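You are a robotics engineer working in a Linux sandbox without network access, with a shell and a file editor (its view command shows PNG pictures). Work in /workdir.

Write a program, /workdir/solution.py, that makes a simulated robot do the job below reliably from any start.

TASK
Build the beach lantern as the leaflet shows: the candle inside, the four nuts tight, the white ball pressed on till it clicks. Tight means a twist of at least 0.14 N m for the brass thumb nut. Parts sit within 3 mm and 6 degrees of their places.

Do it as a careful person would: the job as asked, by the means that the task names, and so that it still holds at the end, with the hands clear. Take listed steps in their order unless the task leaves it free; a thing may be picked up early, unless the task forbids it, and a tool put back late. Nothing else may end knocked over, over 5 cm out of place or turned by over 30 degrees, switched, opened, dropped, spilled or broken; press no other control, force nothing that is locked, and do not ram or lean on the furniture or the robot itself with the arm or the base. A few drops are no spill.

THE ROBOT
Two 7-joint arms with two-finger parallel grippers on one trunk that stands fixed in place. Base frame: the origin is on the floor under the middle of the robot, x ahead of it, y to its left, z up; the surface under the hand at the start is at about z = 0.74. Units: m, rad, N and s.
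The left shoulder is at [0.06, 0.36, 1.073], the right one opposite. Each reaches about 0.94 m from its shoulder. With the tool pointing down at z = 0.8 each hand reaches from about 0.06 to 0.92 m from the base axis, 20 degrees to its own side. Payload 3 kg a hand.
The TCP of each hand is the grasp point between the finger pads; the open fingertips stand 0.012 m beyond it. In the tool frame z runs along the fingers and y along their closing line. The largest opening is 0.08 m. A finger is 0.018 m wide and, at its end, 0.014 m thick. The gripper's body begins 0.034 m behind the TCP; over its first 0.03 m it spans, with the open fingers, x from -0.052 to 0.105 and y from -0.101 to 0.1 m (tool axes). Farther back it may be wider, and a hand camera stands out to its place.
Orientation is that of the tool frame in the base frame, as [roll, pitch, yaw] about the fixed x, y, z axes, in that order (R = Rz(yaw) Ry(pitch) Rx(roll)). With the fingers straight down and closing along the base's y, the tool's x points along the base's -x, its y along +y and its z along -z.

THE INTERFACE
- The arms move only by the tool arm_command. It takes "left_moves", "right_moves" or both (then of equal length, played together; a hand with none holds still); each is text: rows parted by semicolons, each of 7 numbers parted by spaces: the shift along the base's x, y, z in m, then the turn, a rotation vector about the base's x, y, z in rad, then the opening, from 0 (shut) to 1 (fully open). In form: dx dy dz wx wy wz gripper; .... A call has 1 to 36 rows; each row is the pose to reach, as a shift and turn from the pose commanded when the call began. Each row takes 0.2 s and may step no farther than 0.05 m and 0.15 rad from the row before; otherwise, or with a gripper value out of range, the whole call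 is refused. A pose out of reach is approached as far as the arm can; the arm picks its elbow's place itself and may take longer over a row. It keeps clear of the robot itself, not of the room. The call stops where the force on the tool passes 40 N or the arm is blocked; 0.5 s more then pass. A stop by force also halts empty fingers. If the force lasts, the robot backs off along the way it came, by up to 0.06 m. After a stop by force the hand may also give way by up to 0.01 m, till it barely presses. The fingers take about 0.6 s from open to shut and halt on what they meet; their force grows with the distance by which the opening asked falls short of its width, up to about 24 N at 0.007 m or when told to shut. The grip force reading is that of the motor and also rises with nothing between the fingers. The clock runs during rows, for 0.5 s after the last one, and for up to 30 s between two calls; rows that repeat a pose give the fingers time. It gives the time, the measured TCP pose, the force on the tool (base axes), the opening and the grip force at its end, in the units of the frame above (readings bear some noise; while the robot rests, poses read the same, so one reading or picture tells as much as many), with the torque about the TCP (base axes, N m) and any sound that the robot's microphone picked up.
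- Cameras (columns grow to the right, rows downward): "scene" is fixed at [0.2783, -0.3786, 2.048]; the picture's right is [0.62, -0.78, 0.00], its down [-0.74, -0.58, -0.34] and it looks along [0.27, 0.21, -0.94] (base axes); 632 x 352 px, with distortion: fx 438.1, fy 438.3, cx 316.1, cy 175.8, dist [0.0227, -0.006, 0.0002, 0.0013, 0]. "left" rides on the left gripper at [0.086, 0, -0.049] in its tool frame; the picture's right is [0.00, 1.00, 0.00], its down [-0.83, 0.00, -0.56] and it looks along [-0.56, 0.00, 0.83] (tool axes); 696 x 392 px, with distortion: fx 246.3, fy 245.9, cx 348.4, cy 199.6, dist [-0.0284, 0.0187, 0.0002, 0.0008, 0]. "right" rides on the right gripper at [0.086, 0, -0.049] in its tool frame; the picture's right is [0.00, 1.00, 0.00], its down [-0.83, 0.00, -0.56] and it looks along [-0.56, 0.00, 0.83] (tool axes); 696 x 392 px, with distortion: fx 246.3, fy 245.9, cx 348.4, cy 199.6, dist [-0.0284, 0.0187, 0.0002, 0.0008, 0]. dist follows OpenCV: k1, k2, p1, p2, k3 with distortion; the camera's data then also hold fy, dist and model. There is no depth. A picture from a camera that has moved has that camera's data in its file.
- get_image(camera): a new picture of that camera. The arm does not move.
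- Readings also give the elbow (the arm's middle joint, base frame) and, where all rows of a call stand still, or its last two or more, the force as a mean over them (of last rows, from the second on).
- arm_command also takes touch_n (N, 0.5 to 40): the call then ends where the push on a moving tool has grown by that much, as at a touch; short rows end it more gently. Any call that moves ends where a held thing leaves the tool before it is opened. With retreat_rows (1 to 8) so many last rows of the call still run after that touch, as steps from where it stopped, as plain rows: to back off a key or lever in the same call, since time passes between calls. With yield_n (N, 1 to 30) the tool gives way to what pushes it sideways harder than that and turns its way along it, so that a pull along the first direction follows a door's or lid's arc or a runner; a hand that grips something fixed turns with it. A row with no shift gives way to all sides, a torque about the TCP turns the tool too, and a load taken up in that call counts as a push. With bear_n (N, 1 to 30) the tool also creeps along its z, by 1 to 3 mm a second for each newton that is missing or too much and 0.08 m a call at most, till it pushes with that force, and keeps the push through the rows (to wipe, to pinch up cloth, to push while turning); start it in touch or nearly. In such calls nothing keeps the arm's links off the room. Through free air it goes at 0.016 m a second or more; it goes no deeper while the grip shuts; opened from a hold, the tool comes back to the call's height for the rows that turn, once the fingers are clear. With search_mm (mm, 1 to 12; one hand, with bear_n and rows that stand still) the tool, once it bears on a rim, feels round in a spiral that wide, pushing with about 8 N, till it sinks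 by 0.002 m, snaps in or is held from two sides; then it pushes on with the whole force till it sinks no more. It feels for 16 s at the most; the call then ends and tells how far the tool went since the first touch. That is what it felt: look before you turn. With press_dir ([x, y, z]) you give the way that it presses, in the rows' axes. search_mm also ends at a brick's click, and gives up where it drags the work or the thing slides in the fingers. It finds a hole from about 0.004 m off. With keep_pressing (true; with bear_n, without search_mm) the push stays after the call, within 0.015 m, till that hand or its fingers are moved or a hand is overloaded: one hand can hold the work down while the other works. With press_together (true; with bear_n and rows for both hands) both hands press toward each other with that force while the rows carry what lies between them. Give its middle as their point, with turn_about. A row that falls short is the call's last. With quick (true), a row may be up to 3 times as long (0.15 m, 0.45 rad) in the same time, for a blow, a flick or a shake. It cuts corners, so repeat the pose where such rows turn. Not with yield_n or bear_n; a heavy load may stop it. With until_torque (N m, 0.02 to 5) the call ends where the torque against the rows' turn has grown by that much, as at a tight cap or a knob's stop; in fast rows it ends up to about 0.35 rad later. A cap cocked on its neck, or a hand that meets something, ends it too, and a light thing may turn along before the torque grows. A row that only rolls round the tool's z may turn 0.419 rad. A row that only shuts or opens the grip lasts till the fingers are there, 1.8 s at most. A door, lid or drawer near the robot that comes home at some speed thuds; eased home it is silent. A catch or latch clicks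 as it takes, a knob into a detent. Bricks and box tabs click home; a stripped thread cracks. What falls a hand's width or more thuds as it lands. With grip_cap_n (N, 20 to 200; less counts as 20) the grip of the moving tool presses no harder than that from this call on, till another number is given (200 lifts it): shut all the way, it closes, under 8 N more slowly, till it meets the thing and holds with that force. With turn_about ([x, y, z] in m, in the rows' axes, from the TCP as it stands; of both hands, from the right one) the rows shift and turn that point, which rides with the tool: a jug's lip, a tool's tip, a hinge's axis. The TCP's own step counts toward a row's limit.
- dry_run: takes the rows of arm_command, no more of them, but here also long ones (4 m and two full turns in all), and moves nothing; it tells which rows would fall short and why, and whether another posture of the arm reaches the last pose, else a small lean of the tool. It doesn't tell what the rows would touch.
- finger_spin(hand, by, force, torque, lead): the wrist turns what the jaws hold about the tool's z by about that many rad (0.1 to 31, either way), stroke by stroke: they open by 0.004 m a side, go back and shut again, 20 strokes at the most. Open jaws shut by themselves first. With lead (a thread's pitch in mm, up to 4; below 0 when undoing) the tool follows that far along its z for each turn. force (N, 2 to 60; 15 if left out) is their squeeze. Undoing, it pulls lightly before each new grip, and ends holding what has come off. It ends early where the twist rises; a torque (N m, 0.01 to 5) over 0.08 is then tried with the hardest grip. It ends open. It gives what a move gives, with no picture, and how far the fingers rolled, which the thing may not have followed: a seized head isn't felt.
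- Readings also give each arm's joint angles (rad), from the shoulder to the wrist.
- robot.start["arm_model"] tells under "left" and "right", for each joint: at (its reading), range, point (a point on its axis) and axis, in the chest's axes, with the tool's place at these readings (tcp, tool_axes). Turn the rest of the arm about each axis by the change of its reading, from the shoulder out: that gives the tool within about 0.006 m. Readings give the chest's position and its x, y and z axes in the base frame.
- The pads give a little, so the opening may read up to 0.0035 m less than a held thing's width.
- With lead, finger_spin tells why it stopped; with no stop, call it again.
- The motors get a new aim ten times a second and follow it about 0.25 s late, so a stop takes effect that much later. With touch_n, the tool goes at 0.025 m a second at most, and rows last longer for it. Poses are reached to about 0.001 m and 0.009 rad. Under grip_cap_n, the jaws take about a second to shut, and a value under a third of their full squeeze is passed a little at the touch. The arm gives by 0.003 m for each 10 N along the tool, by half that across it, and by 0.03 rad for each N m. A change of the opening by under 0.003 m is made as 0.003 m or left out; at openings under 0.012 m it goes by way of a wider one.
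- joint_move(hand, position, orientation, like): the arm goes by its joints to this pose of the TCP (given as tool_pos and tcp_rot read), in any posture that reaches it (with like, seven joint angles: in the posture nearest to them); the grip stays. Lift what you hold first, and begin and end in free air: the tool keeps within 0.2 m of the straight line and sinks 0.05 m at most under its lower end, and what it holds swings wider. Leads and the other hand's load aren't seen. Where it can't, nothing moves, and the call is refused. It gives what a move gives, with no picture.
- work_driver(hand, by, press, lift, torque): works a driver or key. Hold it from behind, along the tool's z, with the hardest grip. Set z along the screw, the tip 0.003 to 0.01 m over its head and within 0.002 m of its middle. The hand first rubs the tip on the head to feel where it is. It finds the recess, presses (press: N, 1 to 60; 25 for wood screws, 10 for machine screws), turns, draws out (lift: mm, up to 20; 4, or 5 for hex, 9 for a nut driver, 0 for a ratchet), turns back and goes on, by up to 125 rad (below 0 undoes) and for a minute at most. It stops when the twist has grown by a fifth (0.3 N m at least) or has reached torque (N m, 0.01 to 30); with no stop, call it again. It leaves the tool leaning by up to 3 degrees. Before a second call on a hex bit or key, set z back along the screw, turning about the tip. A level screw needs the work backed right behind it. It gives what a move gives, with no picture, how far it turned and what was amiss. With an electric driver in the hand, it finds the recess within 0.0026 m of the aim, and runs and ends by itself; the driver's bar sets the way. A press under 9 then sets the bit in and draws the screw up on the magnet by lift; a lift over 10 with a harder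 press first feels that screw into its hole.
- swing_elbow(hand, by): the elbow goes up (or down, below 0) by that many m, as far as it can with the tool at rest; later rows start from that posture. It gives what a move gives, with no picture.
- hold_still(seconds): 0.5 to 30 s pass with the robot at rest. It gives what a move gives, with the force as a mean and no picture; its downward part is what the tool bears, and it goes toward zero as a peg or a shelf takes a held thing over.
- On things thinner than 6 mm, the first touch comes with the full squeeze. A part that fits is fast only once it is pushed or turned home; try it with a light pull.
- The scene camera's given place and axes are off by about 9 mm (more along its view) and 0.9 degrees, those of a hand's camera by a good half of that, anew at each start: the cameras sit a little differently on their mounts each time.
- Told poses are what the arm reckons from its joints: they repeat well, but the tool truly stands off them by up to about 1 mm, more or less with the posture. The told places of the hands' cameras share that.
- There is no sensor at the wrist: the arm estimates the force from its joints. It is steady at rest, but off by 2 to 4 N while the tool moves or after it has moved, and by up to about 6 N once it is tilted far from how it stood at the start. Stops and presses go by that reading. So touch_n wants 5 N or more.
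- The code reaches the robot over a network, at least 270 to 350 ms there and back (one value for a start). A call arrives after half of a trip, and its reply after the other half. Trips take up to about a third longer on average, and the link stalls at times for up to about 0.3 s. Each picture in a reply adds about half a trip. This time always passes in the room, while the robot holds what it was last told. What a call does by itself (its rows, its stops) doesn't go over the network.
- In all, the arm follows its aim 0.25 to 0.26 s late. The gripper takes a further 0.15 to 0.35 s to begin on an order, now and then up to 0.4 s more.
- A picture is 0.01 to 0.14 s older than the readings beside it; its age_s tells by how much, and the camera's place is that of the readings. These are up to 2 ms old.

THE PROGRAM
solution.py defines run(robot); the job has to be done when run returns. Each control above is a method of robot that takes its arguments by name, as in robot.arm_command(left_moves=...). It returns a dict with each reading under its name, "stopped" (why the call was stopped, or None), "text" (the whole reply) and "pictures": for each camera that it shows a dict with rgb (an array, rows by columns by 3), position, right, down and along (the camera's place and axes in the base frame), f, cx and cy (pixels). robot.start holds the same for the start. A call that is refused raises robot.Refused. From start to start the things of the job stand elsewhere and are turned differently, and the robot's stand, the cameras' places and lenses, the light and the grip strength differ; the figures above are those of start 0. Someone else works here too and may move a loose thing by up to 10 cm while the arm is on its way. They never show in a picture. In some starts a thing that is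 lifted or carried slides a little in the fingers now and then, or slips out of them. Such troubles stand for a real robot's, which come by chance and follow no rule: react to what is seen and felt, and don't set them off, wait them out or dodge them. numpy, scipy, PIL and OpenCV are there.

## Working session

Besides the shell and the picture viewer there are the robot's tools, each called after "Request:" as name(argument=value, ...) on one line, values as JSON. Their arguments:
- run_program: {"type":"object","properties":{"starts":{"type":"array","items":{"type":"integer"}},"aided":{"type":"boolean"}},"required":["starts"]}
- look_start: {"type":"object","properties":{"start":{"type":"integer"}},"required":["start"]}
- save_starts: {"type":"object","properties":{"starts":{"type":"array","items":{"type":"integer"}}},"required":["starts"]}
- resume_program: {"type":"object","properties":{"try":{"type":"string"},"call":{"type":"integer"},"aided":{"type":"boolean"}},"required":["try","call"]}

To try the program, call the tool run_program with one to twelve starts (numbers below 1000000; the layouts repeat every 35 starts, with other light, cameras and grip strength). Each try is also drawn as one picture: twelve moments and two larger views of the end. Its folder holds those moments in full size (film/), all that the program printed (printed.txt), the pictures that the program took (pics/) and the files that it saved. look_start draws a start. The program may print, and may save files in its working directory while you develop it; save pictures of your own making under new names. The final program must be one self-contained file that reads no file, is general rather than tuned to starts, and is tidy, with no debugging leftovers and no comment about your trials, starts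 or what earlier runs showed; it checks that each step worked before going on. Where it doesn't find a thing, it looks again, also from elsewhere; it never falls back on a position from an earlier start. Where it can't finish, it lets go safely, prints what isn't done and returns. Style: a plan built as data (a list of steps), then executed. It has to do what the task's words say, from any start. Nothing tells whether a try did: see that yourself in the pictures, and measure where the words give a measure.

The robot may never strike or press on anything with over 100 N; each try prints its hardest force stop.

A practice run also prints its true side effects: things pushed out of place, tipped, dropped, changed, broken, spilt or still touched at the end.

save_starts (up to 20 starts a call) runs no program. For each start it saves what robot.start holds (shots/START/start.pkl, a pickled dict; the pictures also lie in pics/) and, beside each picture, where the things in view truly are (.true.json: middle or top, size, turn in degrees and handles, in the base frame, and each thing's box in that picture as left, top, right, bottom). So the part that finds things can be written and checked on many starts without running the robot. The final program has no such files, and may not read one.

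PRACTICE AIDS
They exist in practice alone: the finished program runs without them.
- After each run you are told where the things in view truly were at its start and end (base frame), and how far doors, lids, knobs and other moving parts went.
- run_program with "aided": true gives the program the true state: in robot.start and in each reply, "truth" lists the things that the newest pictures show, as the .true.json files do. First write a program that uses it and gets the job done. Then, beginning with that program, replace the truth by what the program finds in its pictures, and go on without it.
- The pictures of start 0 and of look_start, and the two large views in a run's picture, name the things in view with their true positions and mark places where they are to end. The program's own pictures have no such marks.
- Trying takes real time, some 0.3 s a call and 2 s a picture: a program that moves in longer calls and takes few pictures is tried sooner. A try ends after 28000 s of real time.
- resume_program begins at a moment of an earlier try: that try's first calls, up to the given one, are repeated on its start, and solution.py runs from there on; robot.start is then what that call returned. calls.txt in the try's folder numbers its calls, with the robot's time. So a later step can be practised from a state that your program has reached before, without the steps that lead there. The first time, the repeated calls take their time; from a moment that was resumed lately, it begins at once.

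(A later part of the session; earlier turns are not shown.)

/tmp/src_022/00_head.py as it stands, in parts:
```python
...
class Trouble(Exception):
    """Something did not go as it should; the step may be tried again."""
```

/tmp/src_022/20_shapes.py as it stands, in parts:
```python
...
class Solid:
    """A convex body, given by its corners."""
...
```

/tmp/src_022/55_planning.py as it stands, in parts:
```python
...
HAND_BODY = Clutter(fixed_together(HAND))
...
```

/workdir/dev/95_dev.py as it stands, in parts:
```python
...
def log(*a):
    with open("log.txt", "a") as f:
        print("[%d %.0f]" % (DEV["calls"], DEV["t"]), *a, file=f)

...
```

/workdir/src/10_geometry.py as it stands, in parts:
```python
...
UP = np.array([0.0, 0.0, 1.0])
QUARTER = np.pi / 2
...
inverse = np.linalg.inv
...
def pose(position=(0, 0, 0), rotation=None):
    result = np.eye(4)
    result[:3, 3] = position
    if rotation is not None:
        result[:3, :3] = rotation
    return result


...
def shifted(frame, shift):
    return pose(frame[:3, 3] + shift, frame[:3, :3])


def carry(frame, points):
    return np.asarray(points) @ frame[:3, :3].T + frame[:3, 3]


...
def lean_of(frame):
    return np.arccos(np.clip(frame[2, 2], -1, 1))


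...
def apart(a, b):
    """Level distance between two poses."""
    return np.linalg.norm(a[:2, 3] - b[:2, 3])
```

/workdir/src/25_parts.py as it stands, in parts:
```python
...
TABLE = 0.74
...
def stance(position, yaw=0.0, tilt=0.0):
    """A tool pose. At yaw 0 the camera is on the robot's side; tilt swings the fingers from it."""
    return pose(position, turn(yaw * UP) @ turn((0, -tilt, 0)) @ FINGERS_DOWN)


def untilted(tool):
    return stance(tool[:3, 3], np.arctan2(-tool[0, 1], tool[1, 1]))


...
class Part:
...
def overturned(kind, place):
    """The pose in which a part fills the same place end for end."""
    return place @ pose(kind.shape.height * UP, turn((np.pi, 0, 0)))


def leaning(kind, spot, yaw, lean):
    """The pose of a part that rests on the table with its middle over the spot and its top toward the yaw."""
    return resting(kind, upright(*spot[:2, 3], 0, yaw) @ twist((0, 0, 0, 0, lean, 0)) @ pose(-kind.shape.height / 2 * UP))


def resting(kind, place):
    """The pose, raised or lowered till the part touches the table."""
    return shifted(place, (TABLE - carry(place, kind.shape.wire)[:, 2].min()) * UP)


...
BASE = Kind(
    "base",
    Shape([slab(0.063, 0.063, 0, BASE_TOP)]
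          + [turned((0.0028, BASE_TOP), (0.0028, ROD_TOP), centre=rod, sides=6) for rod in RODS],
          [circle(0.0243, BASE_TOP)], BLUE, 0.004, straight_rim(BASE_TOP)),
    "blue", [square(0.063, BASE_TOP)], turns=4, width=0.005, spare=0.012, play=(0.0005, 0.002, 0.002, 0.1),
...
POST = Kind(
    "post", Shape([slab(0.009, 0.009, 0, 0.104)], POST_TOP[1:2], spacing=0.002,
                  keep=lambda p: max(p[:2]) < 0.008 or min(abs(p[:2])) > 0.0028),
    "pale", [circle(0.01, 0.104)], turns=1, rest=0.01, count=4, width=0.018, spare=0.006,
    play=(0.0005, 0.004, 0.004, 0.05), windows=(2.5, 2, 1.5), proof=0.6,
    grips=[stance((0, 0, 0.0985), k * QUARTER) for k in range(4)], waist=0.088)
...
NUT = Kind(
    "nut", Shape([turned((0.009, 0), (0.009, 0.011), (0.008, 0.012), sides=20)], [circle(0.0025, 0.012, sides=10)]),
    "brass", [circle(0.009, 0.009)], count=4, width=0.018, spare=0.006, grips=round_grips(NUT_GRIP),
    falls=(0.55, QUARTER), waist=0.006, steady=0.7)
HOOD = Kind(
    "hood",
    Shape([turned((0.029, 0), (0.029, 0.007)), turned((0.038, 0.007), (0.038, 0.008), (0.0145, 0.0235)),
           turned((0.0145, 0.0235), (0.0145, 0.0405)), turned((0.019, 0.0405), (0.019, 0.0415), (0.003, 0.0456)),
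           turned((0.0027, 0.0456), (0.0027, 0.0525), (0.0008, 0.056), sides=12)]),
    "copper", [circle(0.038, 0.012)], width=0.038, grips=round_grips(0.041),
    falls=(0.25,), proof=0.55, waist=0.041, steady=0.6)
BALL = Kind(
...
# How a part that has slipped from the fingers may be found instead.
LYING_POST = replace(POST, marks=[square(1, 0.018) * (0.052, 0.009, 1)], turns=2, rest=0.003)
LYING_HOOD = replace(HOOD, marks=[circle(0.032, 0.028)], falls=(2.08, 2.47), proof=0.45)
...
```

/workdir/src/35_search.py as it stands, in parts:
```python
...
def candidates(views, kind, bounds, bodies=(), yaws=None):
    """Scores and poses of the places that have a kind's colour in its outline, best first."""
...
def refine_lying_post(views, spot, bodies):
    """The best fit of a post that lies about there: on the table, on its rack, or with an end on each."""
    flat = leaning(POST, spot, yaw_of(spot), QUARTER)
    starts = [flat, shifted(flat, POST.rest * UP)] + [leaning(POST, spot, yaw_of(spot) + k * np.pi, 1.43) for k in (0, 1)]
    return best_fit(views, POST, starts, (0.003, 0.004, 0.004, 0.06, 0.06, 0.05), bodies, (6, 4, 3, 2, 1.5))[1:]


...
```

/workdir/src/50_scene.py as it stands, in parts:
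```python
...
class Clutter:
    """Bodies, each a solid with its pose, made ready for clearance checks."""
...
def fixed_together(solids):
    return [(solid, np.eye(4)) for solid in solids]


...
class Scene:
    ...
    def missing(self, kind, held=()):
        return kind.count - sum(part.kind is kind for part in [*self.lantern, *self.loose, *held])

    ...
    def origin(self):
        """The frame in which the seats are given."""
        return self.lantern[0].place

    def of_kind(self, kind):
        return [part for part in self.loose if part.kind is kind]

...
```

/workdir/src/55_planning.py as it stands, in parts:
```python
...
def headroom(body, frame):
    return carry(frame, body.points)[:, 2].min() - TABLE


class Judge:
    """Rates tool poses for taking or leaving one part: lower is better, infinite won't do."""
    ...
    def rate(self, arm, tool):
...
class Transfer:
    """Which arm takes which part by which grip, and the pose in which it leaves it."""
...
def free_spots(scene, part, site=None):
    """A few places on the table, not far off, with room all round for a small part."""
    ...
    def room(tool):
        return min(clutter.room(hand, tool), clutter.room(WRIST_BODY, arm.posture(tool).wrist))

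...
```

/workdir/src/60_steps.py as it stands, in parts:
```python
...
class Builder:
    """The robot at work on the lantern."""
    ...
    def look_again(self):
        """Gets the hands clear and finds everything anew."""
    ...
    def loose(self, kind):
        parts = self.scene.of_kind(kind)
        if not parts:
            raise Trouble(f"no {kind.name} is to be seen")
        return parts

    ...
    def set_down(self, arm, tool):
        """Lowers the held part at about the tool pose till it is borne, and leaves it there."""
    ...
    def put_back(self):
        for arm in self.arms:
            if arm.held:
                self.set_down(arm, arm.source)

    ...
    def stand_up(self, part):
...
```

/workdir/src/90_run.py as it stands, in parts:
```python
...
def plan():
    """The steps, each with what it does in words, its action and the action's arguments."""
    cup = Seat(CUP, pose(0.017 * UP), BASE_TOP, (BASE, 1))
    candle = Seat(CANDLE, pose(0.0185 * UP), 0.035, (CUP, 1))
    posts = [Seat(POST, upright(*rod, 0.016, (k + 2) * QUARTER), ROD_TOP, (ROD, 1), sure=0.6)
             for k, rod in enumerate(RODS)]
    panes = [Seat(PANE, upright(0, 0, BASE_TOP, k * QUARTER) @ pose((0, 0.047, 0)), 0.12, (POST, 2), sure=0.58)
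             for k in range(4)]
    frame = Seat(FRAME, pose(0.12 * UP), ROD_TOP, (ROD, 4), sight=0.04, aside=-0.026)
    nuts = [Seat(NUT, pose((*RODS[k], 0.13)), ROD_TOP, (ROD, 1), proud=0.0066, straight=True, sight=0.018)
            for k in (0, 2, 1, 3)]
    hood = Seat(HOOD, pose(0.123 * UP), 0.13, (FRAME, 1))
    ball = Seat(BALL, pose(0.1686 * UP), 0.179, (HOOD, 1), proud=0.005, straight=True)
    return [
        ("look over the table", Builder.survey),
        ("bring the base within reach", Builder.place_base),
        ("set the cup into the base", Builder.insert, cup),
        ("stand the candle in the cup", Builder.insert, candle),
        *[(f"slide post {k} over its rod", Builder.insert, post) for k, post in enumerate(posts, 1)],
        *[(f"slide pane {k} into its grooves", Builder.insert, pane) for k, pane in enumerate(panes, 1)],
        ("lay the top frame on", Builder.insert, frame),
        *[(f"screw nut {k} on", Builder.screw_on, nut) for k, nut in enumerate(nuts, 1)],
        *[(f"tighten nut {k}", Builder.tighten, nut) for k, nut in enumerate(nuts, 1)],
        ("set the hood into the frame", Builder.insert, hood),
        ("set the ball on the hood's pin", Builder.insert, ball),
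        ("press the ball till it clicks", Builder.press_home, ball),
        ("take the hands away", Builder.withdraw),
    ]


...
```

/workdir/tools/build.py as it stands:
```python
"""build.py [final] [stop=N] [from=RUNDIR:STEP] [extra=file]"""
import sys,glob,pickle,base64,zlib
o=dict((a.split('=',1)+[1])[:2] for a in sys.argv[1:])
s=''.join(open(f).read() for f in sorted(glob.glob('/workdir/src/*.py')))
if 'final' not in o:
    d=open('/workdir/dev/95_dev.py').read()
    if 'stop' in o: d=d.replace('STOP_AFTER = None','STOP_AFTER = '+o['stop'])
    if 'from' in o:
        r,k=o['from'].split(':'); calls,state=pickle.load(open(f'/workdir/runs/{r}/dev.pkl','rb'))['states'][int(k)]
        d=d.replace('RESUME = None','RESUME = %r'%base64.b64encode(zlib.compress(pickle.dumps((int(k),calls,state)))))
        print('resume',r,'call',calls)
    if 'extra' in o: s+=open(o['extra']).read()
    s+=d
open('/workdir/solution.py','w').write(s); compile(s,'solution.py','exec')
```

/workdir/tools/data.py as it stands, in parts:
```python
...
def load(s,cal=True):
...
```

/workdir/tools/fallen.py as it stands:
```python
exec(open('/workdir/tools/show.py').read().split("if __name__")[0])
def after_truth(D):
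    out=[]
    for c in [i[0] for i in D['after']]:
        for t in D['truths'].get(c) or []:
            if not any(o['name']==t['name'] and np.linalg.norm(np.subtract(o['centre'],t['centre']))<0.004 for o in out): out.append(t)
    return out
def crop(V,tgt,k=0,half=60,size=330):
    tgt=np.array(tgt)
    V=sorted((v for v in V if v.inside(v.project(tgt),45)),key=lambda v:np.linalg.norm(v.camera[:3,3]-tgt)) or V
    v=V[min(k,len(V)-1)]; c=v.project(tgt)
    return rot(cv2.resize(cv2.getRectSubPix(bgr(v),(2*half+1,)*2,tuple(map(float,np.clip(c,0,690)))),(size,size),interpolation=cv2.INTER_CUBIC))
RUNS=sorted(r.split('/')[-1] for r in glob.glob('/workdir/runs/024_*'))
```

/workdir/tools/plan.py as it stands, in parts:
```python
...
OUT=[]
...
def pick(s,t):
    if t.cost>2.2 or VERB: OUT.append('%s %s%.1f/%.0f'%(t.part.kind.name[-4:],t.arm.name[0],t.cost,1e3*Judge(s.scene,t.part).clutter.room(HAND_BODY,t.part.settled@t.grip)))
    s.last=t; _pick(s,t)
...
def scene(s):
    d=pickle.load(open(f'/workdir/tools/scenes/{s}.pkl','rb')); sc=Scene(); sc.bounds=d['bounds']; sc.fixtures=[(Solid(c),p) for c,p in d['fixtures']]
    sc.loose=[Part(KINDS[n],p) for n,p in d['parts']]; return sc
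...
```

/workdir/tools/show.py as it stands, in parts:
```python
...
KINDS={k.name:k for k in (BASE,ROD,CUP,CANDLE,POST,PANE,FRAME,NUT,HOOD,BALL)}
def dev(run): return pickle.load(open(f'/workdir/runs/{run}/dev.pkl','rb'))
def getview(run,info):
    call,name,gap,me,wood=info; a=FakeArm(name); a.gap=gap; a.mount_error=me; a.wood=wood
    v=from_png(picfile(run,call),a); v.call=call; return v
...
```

```bash
cd /workdir; sed -i 's/falls=(0.25,), proof=0.55/falls=(0.25,), proof=0.6/' src/25_parts.py; grep -n "FOUND\|RAISED\|STEP" runs/022_start61/log.txt | cut -c1-230 | head -24; cat > /tmp/t3.py <<'EOF'
exec(open('/workdir/tools/fallen.py').read())
run='022_start61'; D=dev(run); d=pickle.load(open(f'/workdir/tools/scenes/{run}.pkl','rb')); P=[Part(KINDS[a],p) for a,p in d['parts']]
ims=[]
for k in (1,2,3):
    V=[getview(run,i) for i in D['surveys'][k]]
    bodies=[(Solid(a),p) for a,p in d['fixtures']][:1]+[b for p in P if p.kind in (BASE,POST) for b in p.bodies()]
    C=candidates(V,LYING_POST,d['bounds'],bodies)[:4]; print(k,[(round(float(s),2),p[:2,3]) for s,p in C])
    for s,p in C[:2]:
        f,fit=refine_lying_post(V,p,bodies); print('   ',Part(POST,f).middle,lean_of(f),fit.share)
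    ims.append(crop(V,(0.62,0.22,0.75),0,half=90,size=440))
cv2.imwrite('/workdir/view/a.png',np.hstack(ims))
EOF
python3 /tmp/t3.py
```

```text
1:[0 0] STEP 0 look over the table
2:[48 84] FOUND base:649,-91 rame:724,-294 post:626,190 post:643,41 post:637,91 post:632,140 pane:756,99 pane:763,199 pane:753,49 pane:760,150 hood:473,-270 ndle:672,-457 cup:605,-260 nut:456,42 nut:489,-172 nut:639,269 nut:529,-1
3:[48 84] STEP 1 bring the base within reach
12:[72 167] STEP 2 set the cup into the base
25:[93 213] STEP 3 stand the candle in the cup
38:[115 259] STEP 4 slide post 1 over its rod
49:[134 299] RAISED Trouble('the right hand fell short')
50:[161 358] FOUND rame:724,-294 post:637,90 post:626,190 post:632,140 pane:753,49 pane:756,99 pane:760,150 pane:762,199 hood:473,-270 nut:530,-100 nut:489,-172 nut:480,190 nut:639,268 ball:694,-551
51:[161 358] STEP 4 slide post 1 over its rod
53:[170 386] STEP 5 slide post 2 over its rod
57:[178 403] RAISED Trouble('the left hand was stopped on its way')
58:[203 454] FOUND rame:724,-294 post:626,190 post:637,91 pane:760,150 pane:753,51 pane:757,101 pane:763,200 hood:473,-270 nut:480,190 nut:529,-100 nut:639,269 nut:488,-172 ball:694,-552
59:[203 454] STEP 5 slide post 2 over its rod
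72:[226 508] STEP 6 slide post 3 over its rod
85:[248 552] STEP 7 slide post 4 over its rod
86:[248 552] RAISED Trouble('no post is to be seen')
87:[271 599] FOUND rame:724,-294 pane:756,100 pane:753,50 pane:759,150 pane:763,199 hood:473,-270 nut:480,190 nut:530,-101 nut:489,-172 nut:639,269 ball:694,-551
88:[271 599] STEP 7 slide post 4 over its rod
89:[271 599] RAISED Trouble('no post is to be seen')
90:[294 654] FOUND rame:724,-294 pane:753,49 pane:756,99 pane:759,151 pane:762,200 hood:473,-270 nut:530,-100 nut:489,-172 nut:480,190 nut:639,268 ball:694,-552
91:[294 654] STEP 7 slide post 4 over its rod
92:[294 654] RAISED Trouble('no post is to be seen')
93:[317 707] FOUND rame:724,-294 pane:759,149 pane:753,51 pane:756,101 pane:762,199 hood:473,-270 nut:480,190 nut:489,-172 nut:530,-100 nut:639,269 ball:694,-551
94:[317 707] STEP 7 slide post 4 over its rod
1 [(0.2, array([ 0.776, -0.28 ])), (0.2, array([ 0.776, -0.306])), (0.2, array([ 0.68, -0.54])), (0.2, array([ 0.702, -0.552]))]
    [ 0.774 -0.286  0.749] 1.5784478853281754 0.6302342086586231
    [ 0.774 -0.305  0.749] 1.5579161405397337 0.58530986993114
2 [(0.7, array([0.64 , 0.124])), (0.23, array([0.308, 0.398])), (0.23, array([ 0.774, -0.306])), (0.23, array([ 0.774, -0.28 ]))]
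    [0.638 0.124 0.759] 1.5848825419987551 0.8510158013544018
    [0.313 0.401 0.757] 1.599326224781617 0.3474576271186441
3 [(0.68, array([0.64 , 0.124])), (0.21, array([ 0.774, -0.308])), (0.21, array([ 0.774, -0.282])), (0.17, array([0.772, 0.058]))]
    [0.638 0.124 0.759] 1.5745004767855104 0.8838643371017472
    [ 0.772 -0.305  0.752] 1.555460508608241 0.6132478632478633
```

View /workdir/view/a.png

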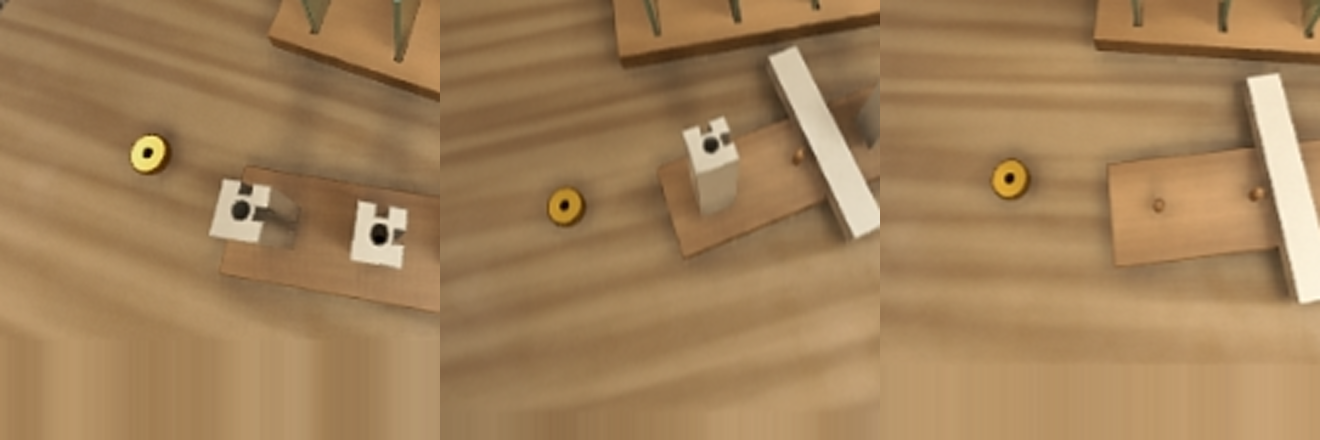

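```bash
cd /workdir; sed -i 's/turns=2, rest=0.003)/turns=2, rest=0.003, proof=0.68)/' src/25_parts.py; cat > tools/right.py <<'EOF'
exec(open('/workdir/tools/plan.py').read().split("if __name__")[0])
def job(s):
    rng=np.random.default_rng(s); b=Builder(R); b.scene=scene(s); res=[]
    for name,action,*args in plan()[1:]:
        K={'slide post 4 over its rod':POST,'screw nut 4 on':NUT,"set the hood into the frame":HOOD}.get(name)
        OUT.clear(); t0=time.time()
        if K:
            p=b.scene.of_kind(K)[0]; others=Clutter(b.scene.bodies(without=p)); body=Clutter(fixed_together(K.shape.solids))
            for _ in range(200):
                xy=p.place[:2,3]+(b.scene.origin[:2,3]-p.place[:2,3])*rng.uniform(0,0.5)+rng.normal(0,0.04,2)
                pl=leaning(K,pose((*xy,0)),rng.uniform(0,6.28),{POST:QUARTER,HOOD:2.08,NUT:np.pi if s%2 else QUARTER}[K])
                if others.room(body,pl)>0.003: break
            p.place=pl
        try: action(b,*args)
        except Trouble as e:
            res.append('FAIL %s: %s %s %s'%(name,e,xy,OUT))
            if not K: break
            for a in b.arms: a.held=None; a.tool=a.reading=a.home
            b.scene.loose=[q for q in b.scene.loose if q.kind is not K]; args[0].part=Part(K,b.scene.origin@args[0].place); b.scene.lantern.append(args[0].part); continue
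        if K: res.append('%s %.0fs'%(' '.join(OUT),time.time()-t0))
    return '%d %s'%(s,' || '.join(res))
import multiprocessing as mp
for r in mp.Pool(2).imap(job,[int(a) for a in sys.argv[1:]] or range(35)): print(r,flush=True)
EOF
timeout 570 python3 tools/right.py $(seq 0 23)
```

```text
0 post l2.6/30 right 90>0 1s || nut r7.5/30 right 90>40 2s || hood r8.2/30 right 119>29 2s
1 post r3.7/14 right 90>0 2s || nut r24.9/28 right 180>109 nut r8.4/30 right 90>40 3s || hood r9.5/5 right 119>37 1s
2 post l3.7/10 right 90>0 1s || FAIL screw nut 4 on: the toppled nut can't be reached [0.604 0.008] [] || hood r10.6/25 right 119>37 2s
3 post l3.0/30 right 90>0 1s || nut r25.3/7 right 180>109 nut r8.4/23 right 90>40 3s || FAIL set the hood into the frame: the toppled hood can't be reached [ 0.732 -0.102] []
4 post r3.9/25 right 90>0 2s || FAIL screw nut 4 on: the toppled nut can't be reached [ 0.503 -0.039] [] || hood r10.7/19 right 119>37 1s
5 post r7.2/6 right 90>0 1s || nut r25.7/25 right 180>109 nut r8.5/30 right 90>40 6s || FAIL set the hood into the frame: the toppled hood can't be reached [ 0.822 -0.261] []
6 post l3.3/30 right 90>0 1s || nut r8.0/11 right 90>22 6s || FAIL set the hood into the frame: the toppled hood can't be reached [ 0.838 -0.435] []
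7 post l3.3/30 right 90>0 1s || nut r25.7/16 right 180>109 nut r8.5/30 right 90>40 4s || hood r9.2/5 right 119>29 2s
8 post l4.2/9 right 90>0 1s || nut r10.0/12 right 90>40 4s || FAIL set the hood into the frame: the toppled hood can't be reached [ 0.884 -0.422] []
9 post l3.5/17 right 90>0 1s || nut r25.7/30 right 180>109 nut r9.7/13 right 90>40 5s || FAIL set the hood into the frame: the toppled hood can't be reached [ 1.026 -0.401] []
10 post l2.9/30 right 90>0 1s || nut r8.1/11 right 90>29 3s || hood r9.7/21 right 119>34 1s
11 post l3.2/30 right 90>0 1s || nut r25.6/15 right 180>109 nut r8.5/30 right 90>40 4s || FAIL set the hood into the frame: the toppled hood can't be reached [ 0.635 -0.342] []
12 post l3.1/25 right 90>0 1s || nut r8.1/30 right 90>40 2s || FAIL set the hood into the frame: the toppled hood can't be reached [ 0.7   -0.474] []
13 post l2.5/30 right 90>0 2s || nut r27.1/6 right 180>109 nut l8.6/16 right 90>22 6s || hood r9.2/30 right 119>29 1s
14 post r4.0/30 right 90>0 2s || nut r9.2/13 right 90>40 2s || hood r11.1/30 right 119>37 1s
15 post l2.9/30 right 90>0 1s || nut r25.4/10 right 180>109 nut r8.8/30 right 90>40 4s || hood r10.0/15 right 119>37 2s
16 post l3.5/30 right 90>0 1s || nut r6.7/21 right 90>17 5s || hood r9.4/30 right 119>34 2s
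17 post l4.2/5 right 90>0 1s || nut r26.2/22 right 180>109 nut r7.2/30 right 90>17 5s || hood r8.6/9 right 119>29 2s
18 post l3.0/29 right 90>0 2s || nut r8.7/23 right 90>37 3s || FAIL set the hood into the frame: the toppled hood can't be reached [ 0.718 -0.158] []
19 FAIL slide post 4 over its rod: the toppled post can't be reached [0.594 0.087] [] || nut r25.5/20 right 180>109 nut r7.9/25 right 90>40 6s || FAIL set the hood into the frame: the toppled hood can't be reached [ 0.789 -0.417] []
20 post l3.1/15 right 90>0 1s || nut r20.3/7 right 90>90 nut r8.1/10 right 90>22 4s || FAIL set the hood into the frame: the toppled hood can't be reached [ 0.535 -0.314] []
21 post l2.9/30 right 90>0 1s || nut l27.3/5 right 180>109 nut l8.4/30 right 90>40 2s || hood r8.5/5 right 119>29 2s
22 post l3.4/28 right 90>0 1s || nut l22.6/23 right 90>90 nut l8.4/30 right 90>40 2s || hood r9.2/21 right 119>34 1s
23 post r3.7/30 right 90>0 2s || nut r25.1/21 right 180>109 nut r9.0/10 right 90>40 3s || hood r9.7/19 right 119>37 1s
```

```bash
cd /workdir; cat > exp/right.py <<'EOF'


def tell(b, word):
    seen = {}
    for c, T in list(DEV.get("truths", {}).items())[-60:]:
        for t in (T or []) if c > DEV["calls"] - 24 else []:
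            if word in t["name"]:
                seen[tuple(np.round(t["centre"][:2], 2))] = (t["centre"], t.get("tilt"))
    log("TRUE", word, list(seen.values()))


def topple(b, kind, swing, rng):
    sc = b.scene
    best = []
    for part in [p for p in sc.of_kind(kind) if p.stands][:2]:
        judge, body = Judge(sc, part), Clutter(fixed_together(kind.shape.solids))
        spots = free_spots(sc, part)[:3]
        takes = sorted(((judge.rate(a, part.settled @ g), k, a, g) for a in b.arms for k, g in enumerate(kind.grips)
                        if kind is POST or g[2, 2] > -0.86), key=lambda t: t[0])[:8]
        for cost, _, arm, g in takes:
            for sense, spot, yaw in itertools.product((1, -1), spots, rng.uniform(0, 6.28, 5)):
                leave = untilted(g)
                tilt = np.arctan2(np.cross(g[:3, 1], UP) @ g[:3, 2], -g[2, 2]) + sense * swing
                goal = resting(kind, stance(spot[:3, 3], yaw, tilt) @ inverse(g))
                goal = shifted(goal, max(0, 0.008 - headroom(HAND_BODY, goal @ g)) * UP)
                far = resting(kind, leaning(kind, pose(Part(kind, goal).middle), np.arctan2(*goal[1::-1, 2]), QUARTER)) @ pose(0.03 * UP)
                if carry(goal, kind.shape.wire)[:, 2].min() < TABLE + 0.012 and judge.clutter.room(body, far) > 0.02:
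                    best.append((cost + judge.rate(arm, goal @ g) + rng.uniform(0, 1.5), len(best), Transfer(0, arm, part, g, goal)))
    cost, _, t = min(best or [(np.inf, 0, None)])
    if cost == np.inf:
        return log("NO TOPPLE", kind.name)
    b.pick(t)
    b.set_down(t.arm, t.goal @ t.grip)


def upset(b):
    if not DEV.get("upset"):
        DEV["upset"] = True
        rng = np.random.default_rng(int(b.scene.loose[0].place[0, 3] * 1e6))
        topple(b, POST, 0.6, rng)
        topple(b, HOOD, 1.45, rng)
        b.look_again()
    tell(b, "post"); tell(b, "hood")


def right(b, kind, word):
    for _ in range(3):
        parts = [p for p in b.scene.of_kind(kind) if not p.stands]
        if parts:
            b.stand_up(parts[0]); tell(b, word)
    if b.scene.missing(kind) and not DEV.get("miss" + word):
        DEV["miss" + word] = True
        raise Trouble("missing " + word)


def flip(b):
    if not DEV.get("flip"):
        DEV["flip"] = True
        nuts = b.scene.of_kind(NUT)
        if all(p.stands for p in nuts):
            p = min(nuts, key=lambda p: apart(p.place, pose((0.62, -0.15, 0))))
            p.place = overturned(NUT, p.place)
    right(b, NUT, "nut")


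def _guard(f):
    def g(b, *a):
        DEV["n", f.__name__, len(a) and a[-1]] = n = DEV.get(("n", f.__name__, len(a) and a[-1]), 0) + 1
        if n < 3:
            b.put_back()
            f(b, *a)
    return g


def plan():
    return [("survey", Builder.survey), ("upset", _guard(upset)), ("post", lambda b: _guard(right)(b, POST, "post")),
            ("hood", lambda b: _guard(right)(b, HOOD, "hood")), ("nut", _guard(flip)), ("take the hands away", Builder.withdraw)]
EOF
python3 tools/build.py extra=exp/right.py; cat > /tmp/t4.py <<'EOF'
exec(open('/workdir/tools/plan.py').read().split("if __name__")[0])
DEV={}; log=print
exec(open('/workdir/exp/right.py').read())
for s in (0,2,5,9,12,18,23,31):
    b=Builder(R); b.scene=scene(s); rng=np.random.default_rng(s); t0=time.time()
    topple(b,POST,0.6,rng); topple(b,HOOD,1.45,rng); print(s,[(p.kind.name,p.middle,round(lean_of(p.place),2)) for p in b.scene.loose[-2:]],OUT,round(time.time()-t0)); OUT.clear()
EOF
python3 /tmp/t4.py
```

```text
0 [('post', array([0.494, 0.247, 0.788]), np.float64(0.6)), ('hood', array([ 0.568, -0.367,  0.78 ]), np.float64(1.45))] [] 2
NO TOPPLE hood
2 [('ball', array([ 0.642, -0.333,  0.75 ]), np.float64(0.0)), ('post', array([0.574, 0.337, 0.788]), np.float64(0.6))] [] 1
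5 [('post', array([0.491, 0.045, 0.788]), np.float64(0.6)), ('hood', array([ 0.427, -0.139,  0.78 ]), np.float64(1.45))] [] 1
NO TOPPLE hood
9 [('ball', array([ 0.84 , -0.377,  0.751]), np.float64(0.0)), ('post', array([0.546, 0.289, 0.788]), np.float64(0.6))] [] 1
12 [('post', array([0.528, 0.349, 0.788]), np.float64(0.6)), ('hood', array([ 0.509, -0.34 ,  0.78 ]), np.float64(1.45))] [] 1
NO TOPPLE hood
18 [('ball', array([ 0.566, -0.113,  0.751]), np.float64(0.0)), ('post', array([0.514, 0.243, 0.788]), np.float64(0.6))] [] 1
23 [('post', array([ 0.453, -0.075,  0.788]), np.float64(0.6)), ('hood', array([ 0.407, -0.332,  0.78 ]), np.float64(1.45))] [] 2
NO TOPPLE hood
31 [('ball', array([ 0.439, -0.118,  0.75 ]), np.float64(0.0)), ('post', array([0.515, 0.333, 0.788]), np.float64(0.6))] [] 1
```

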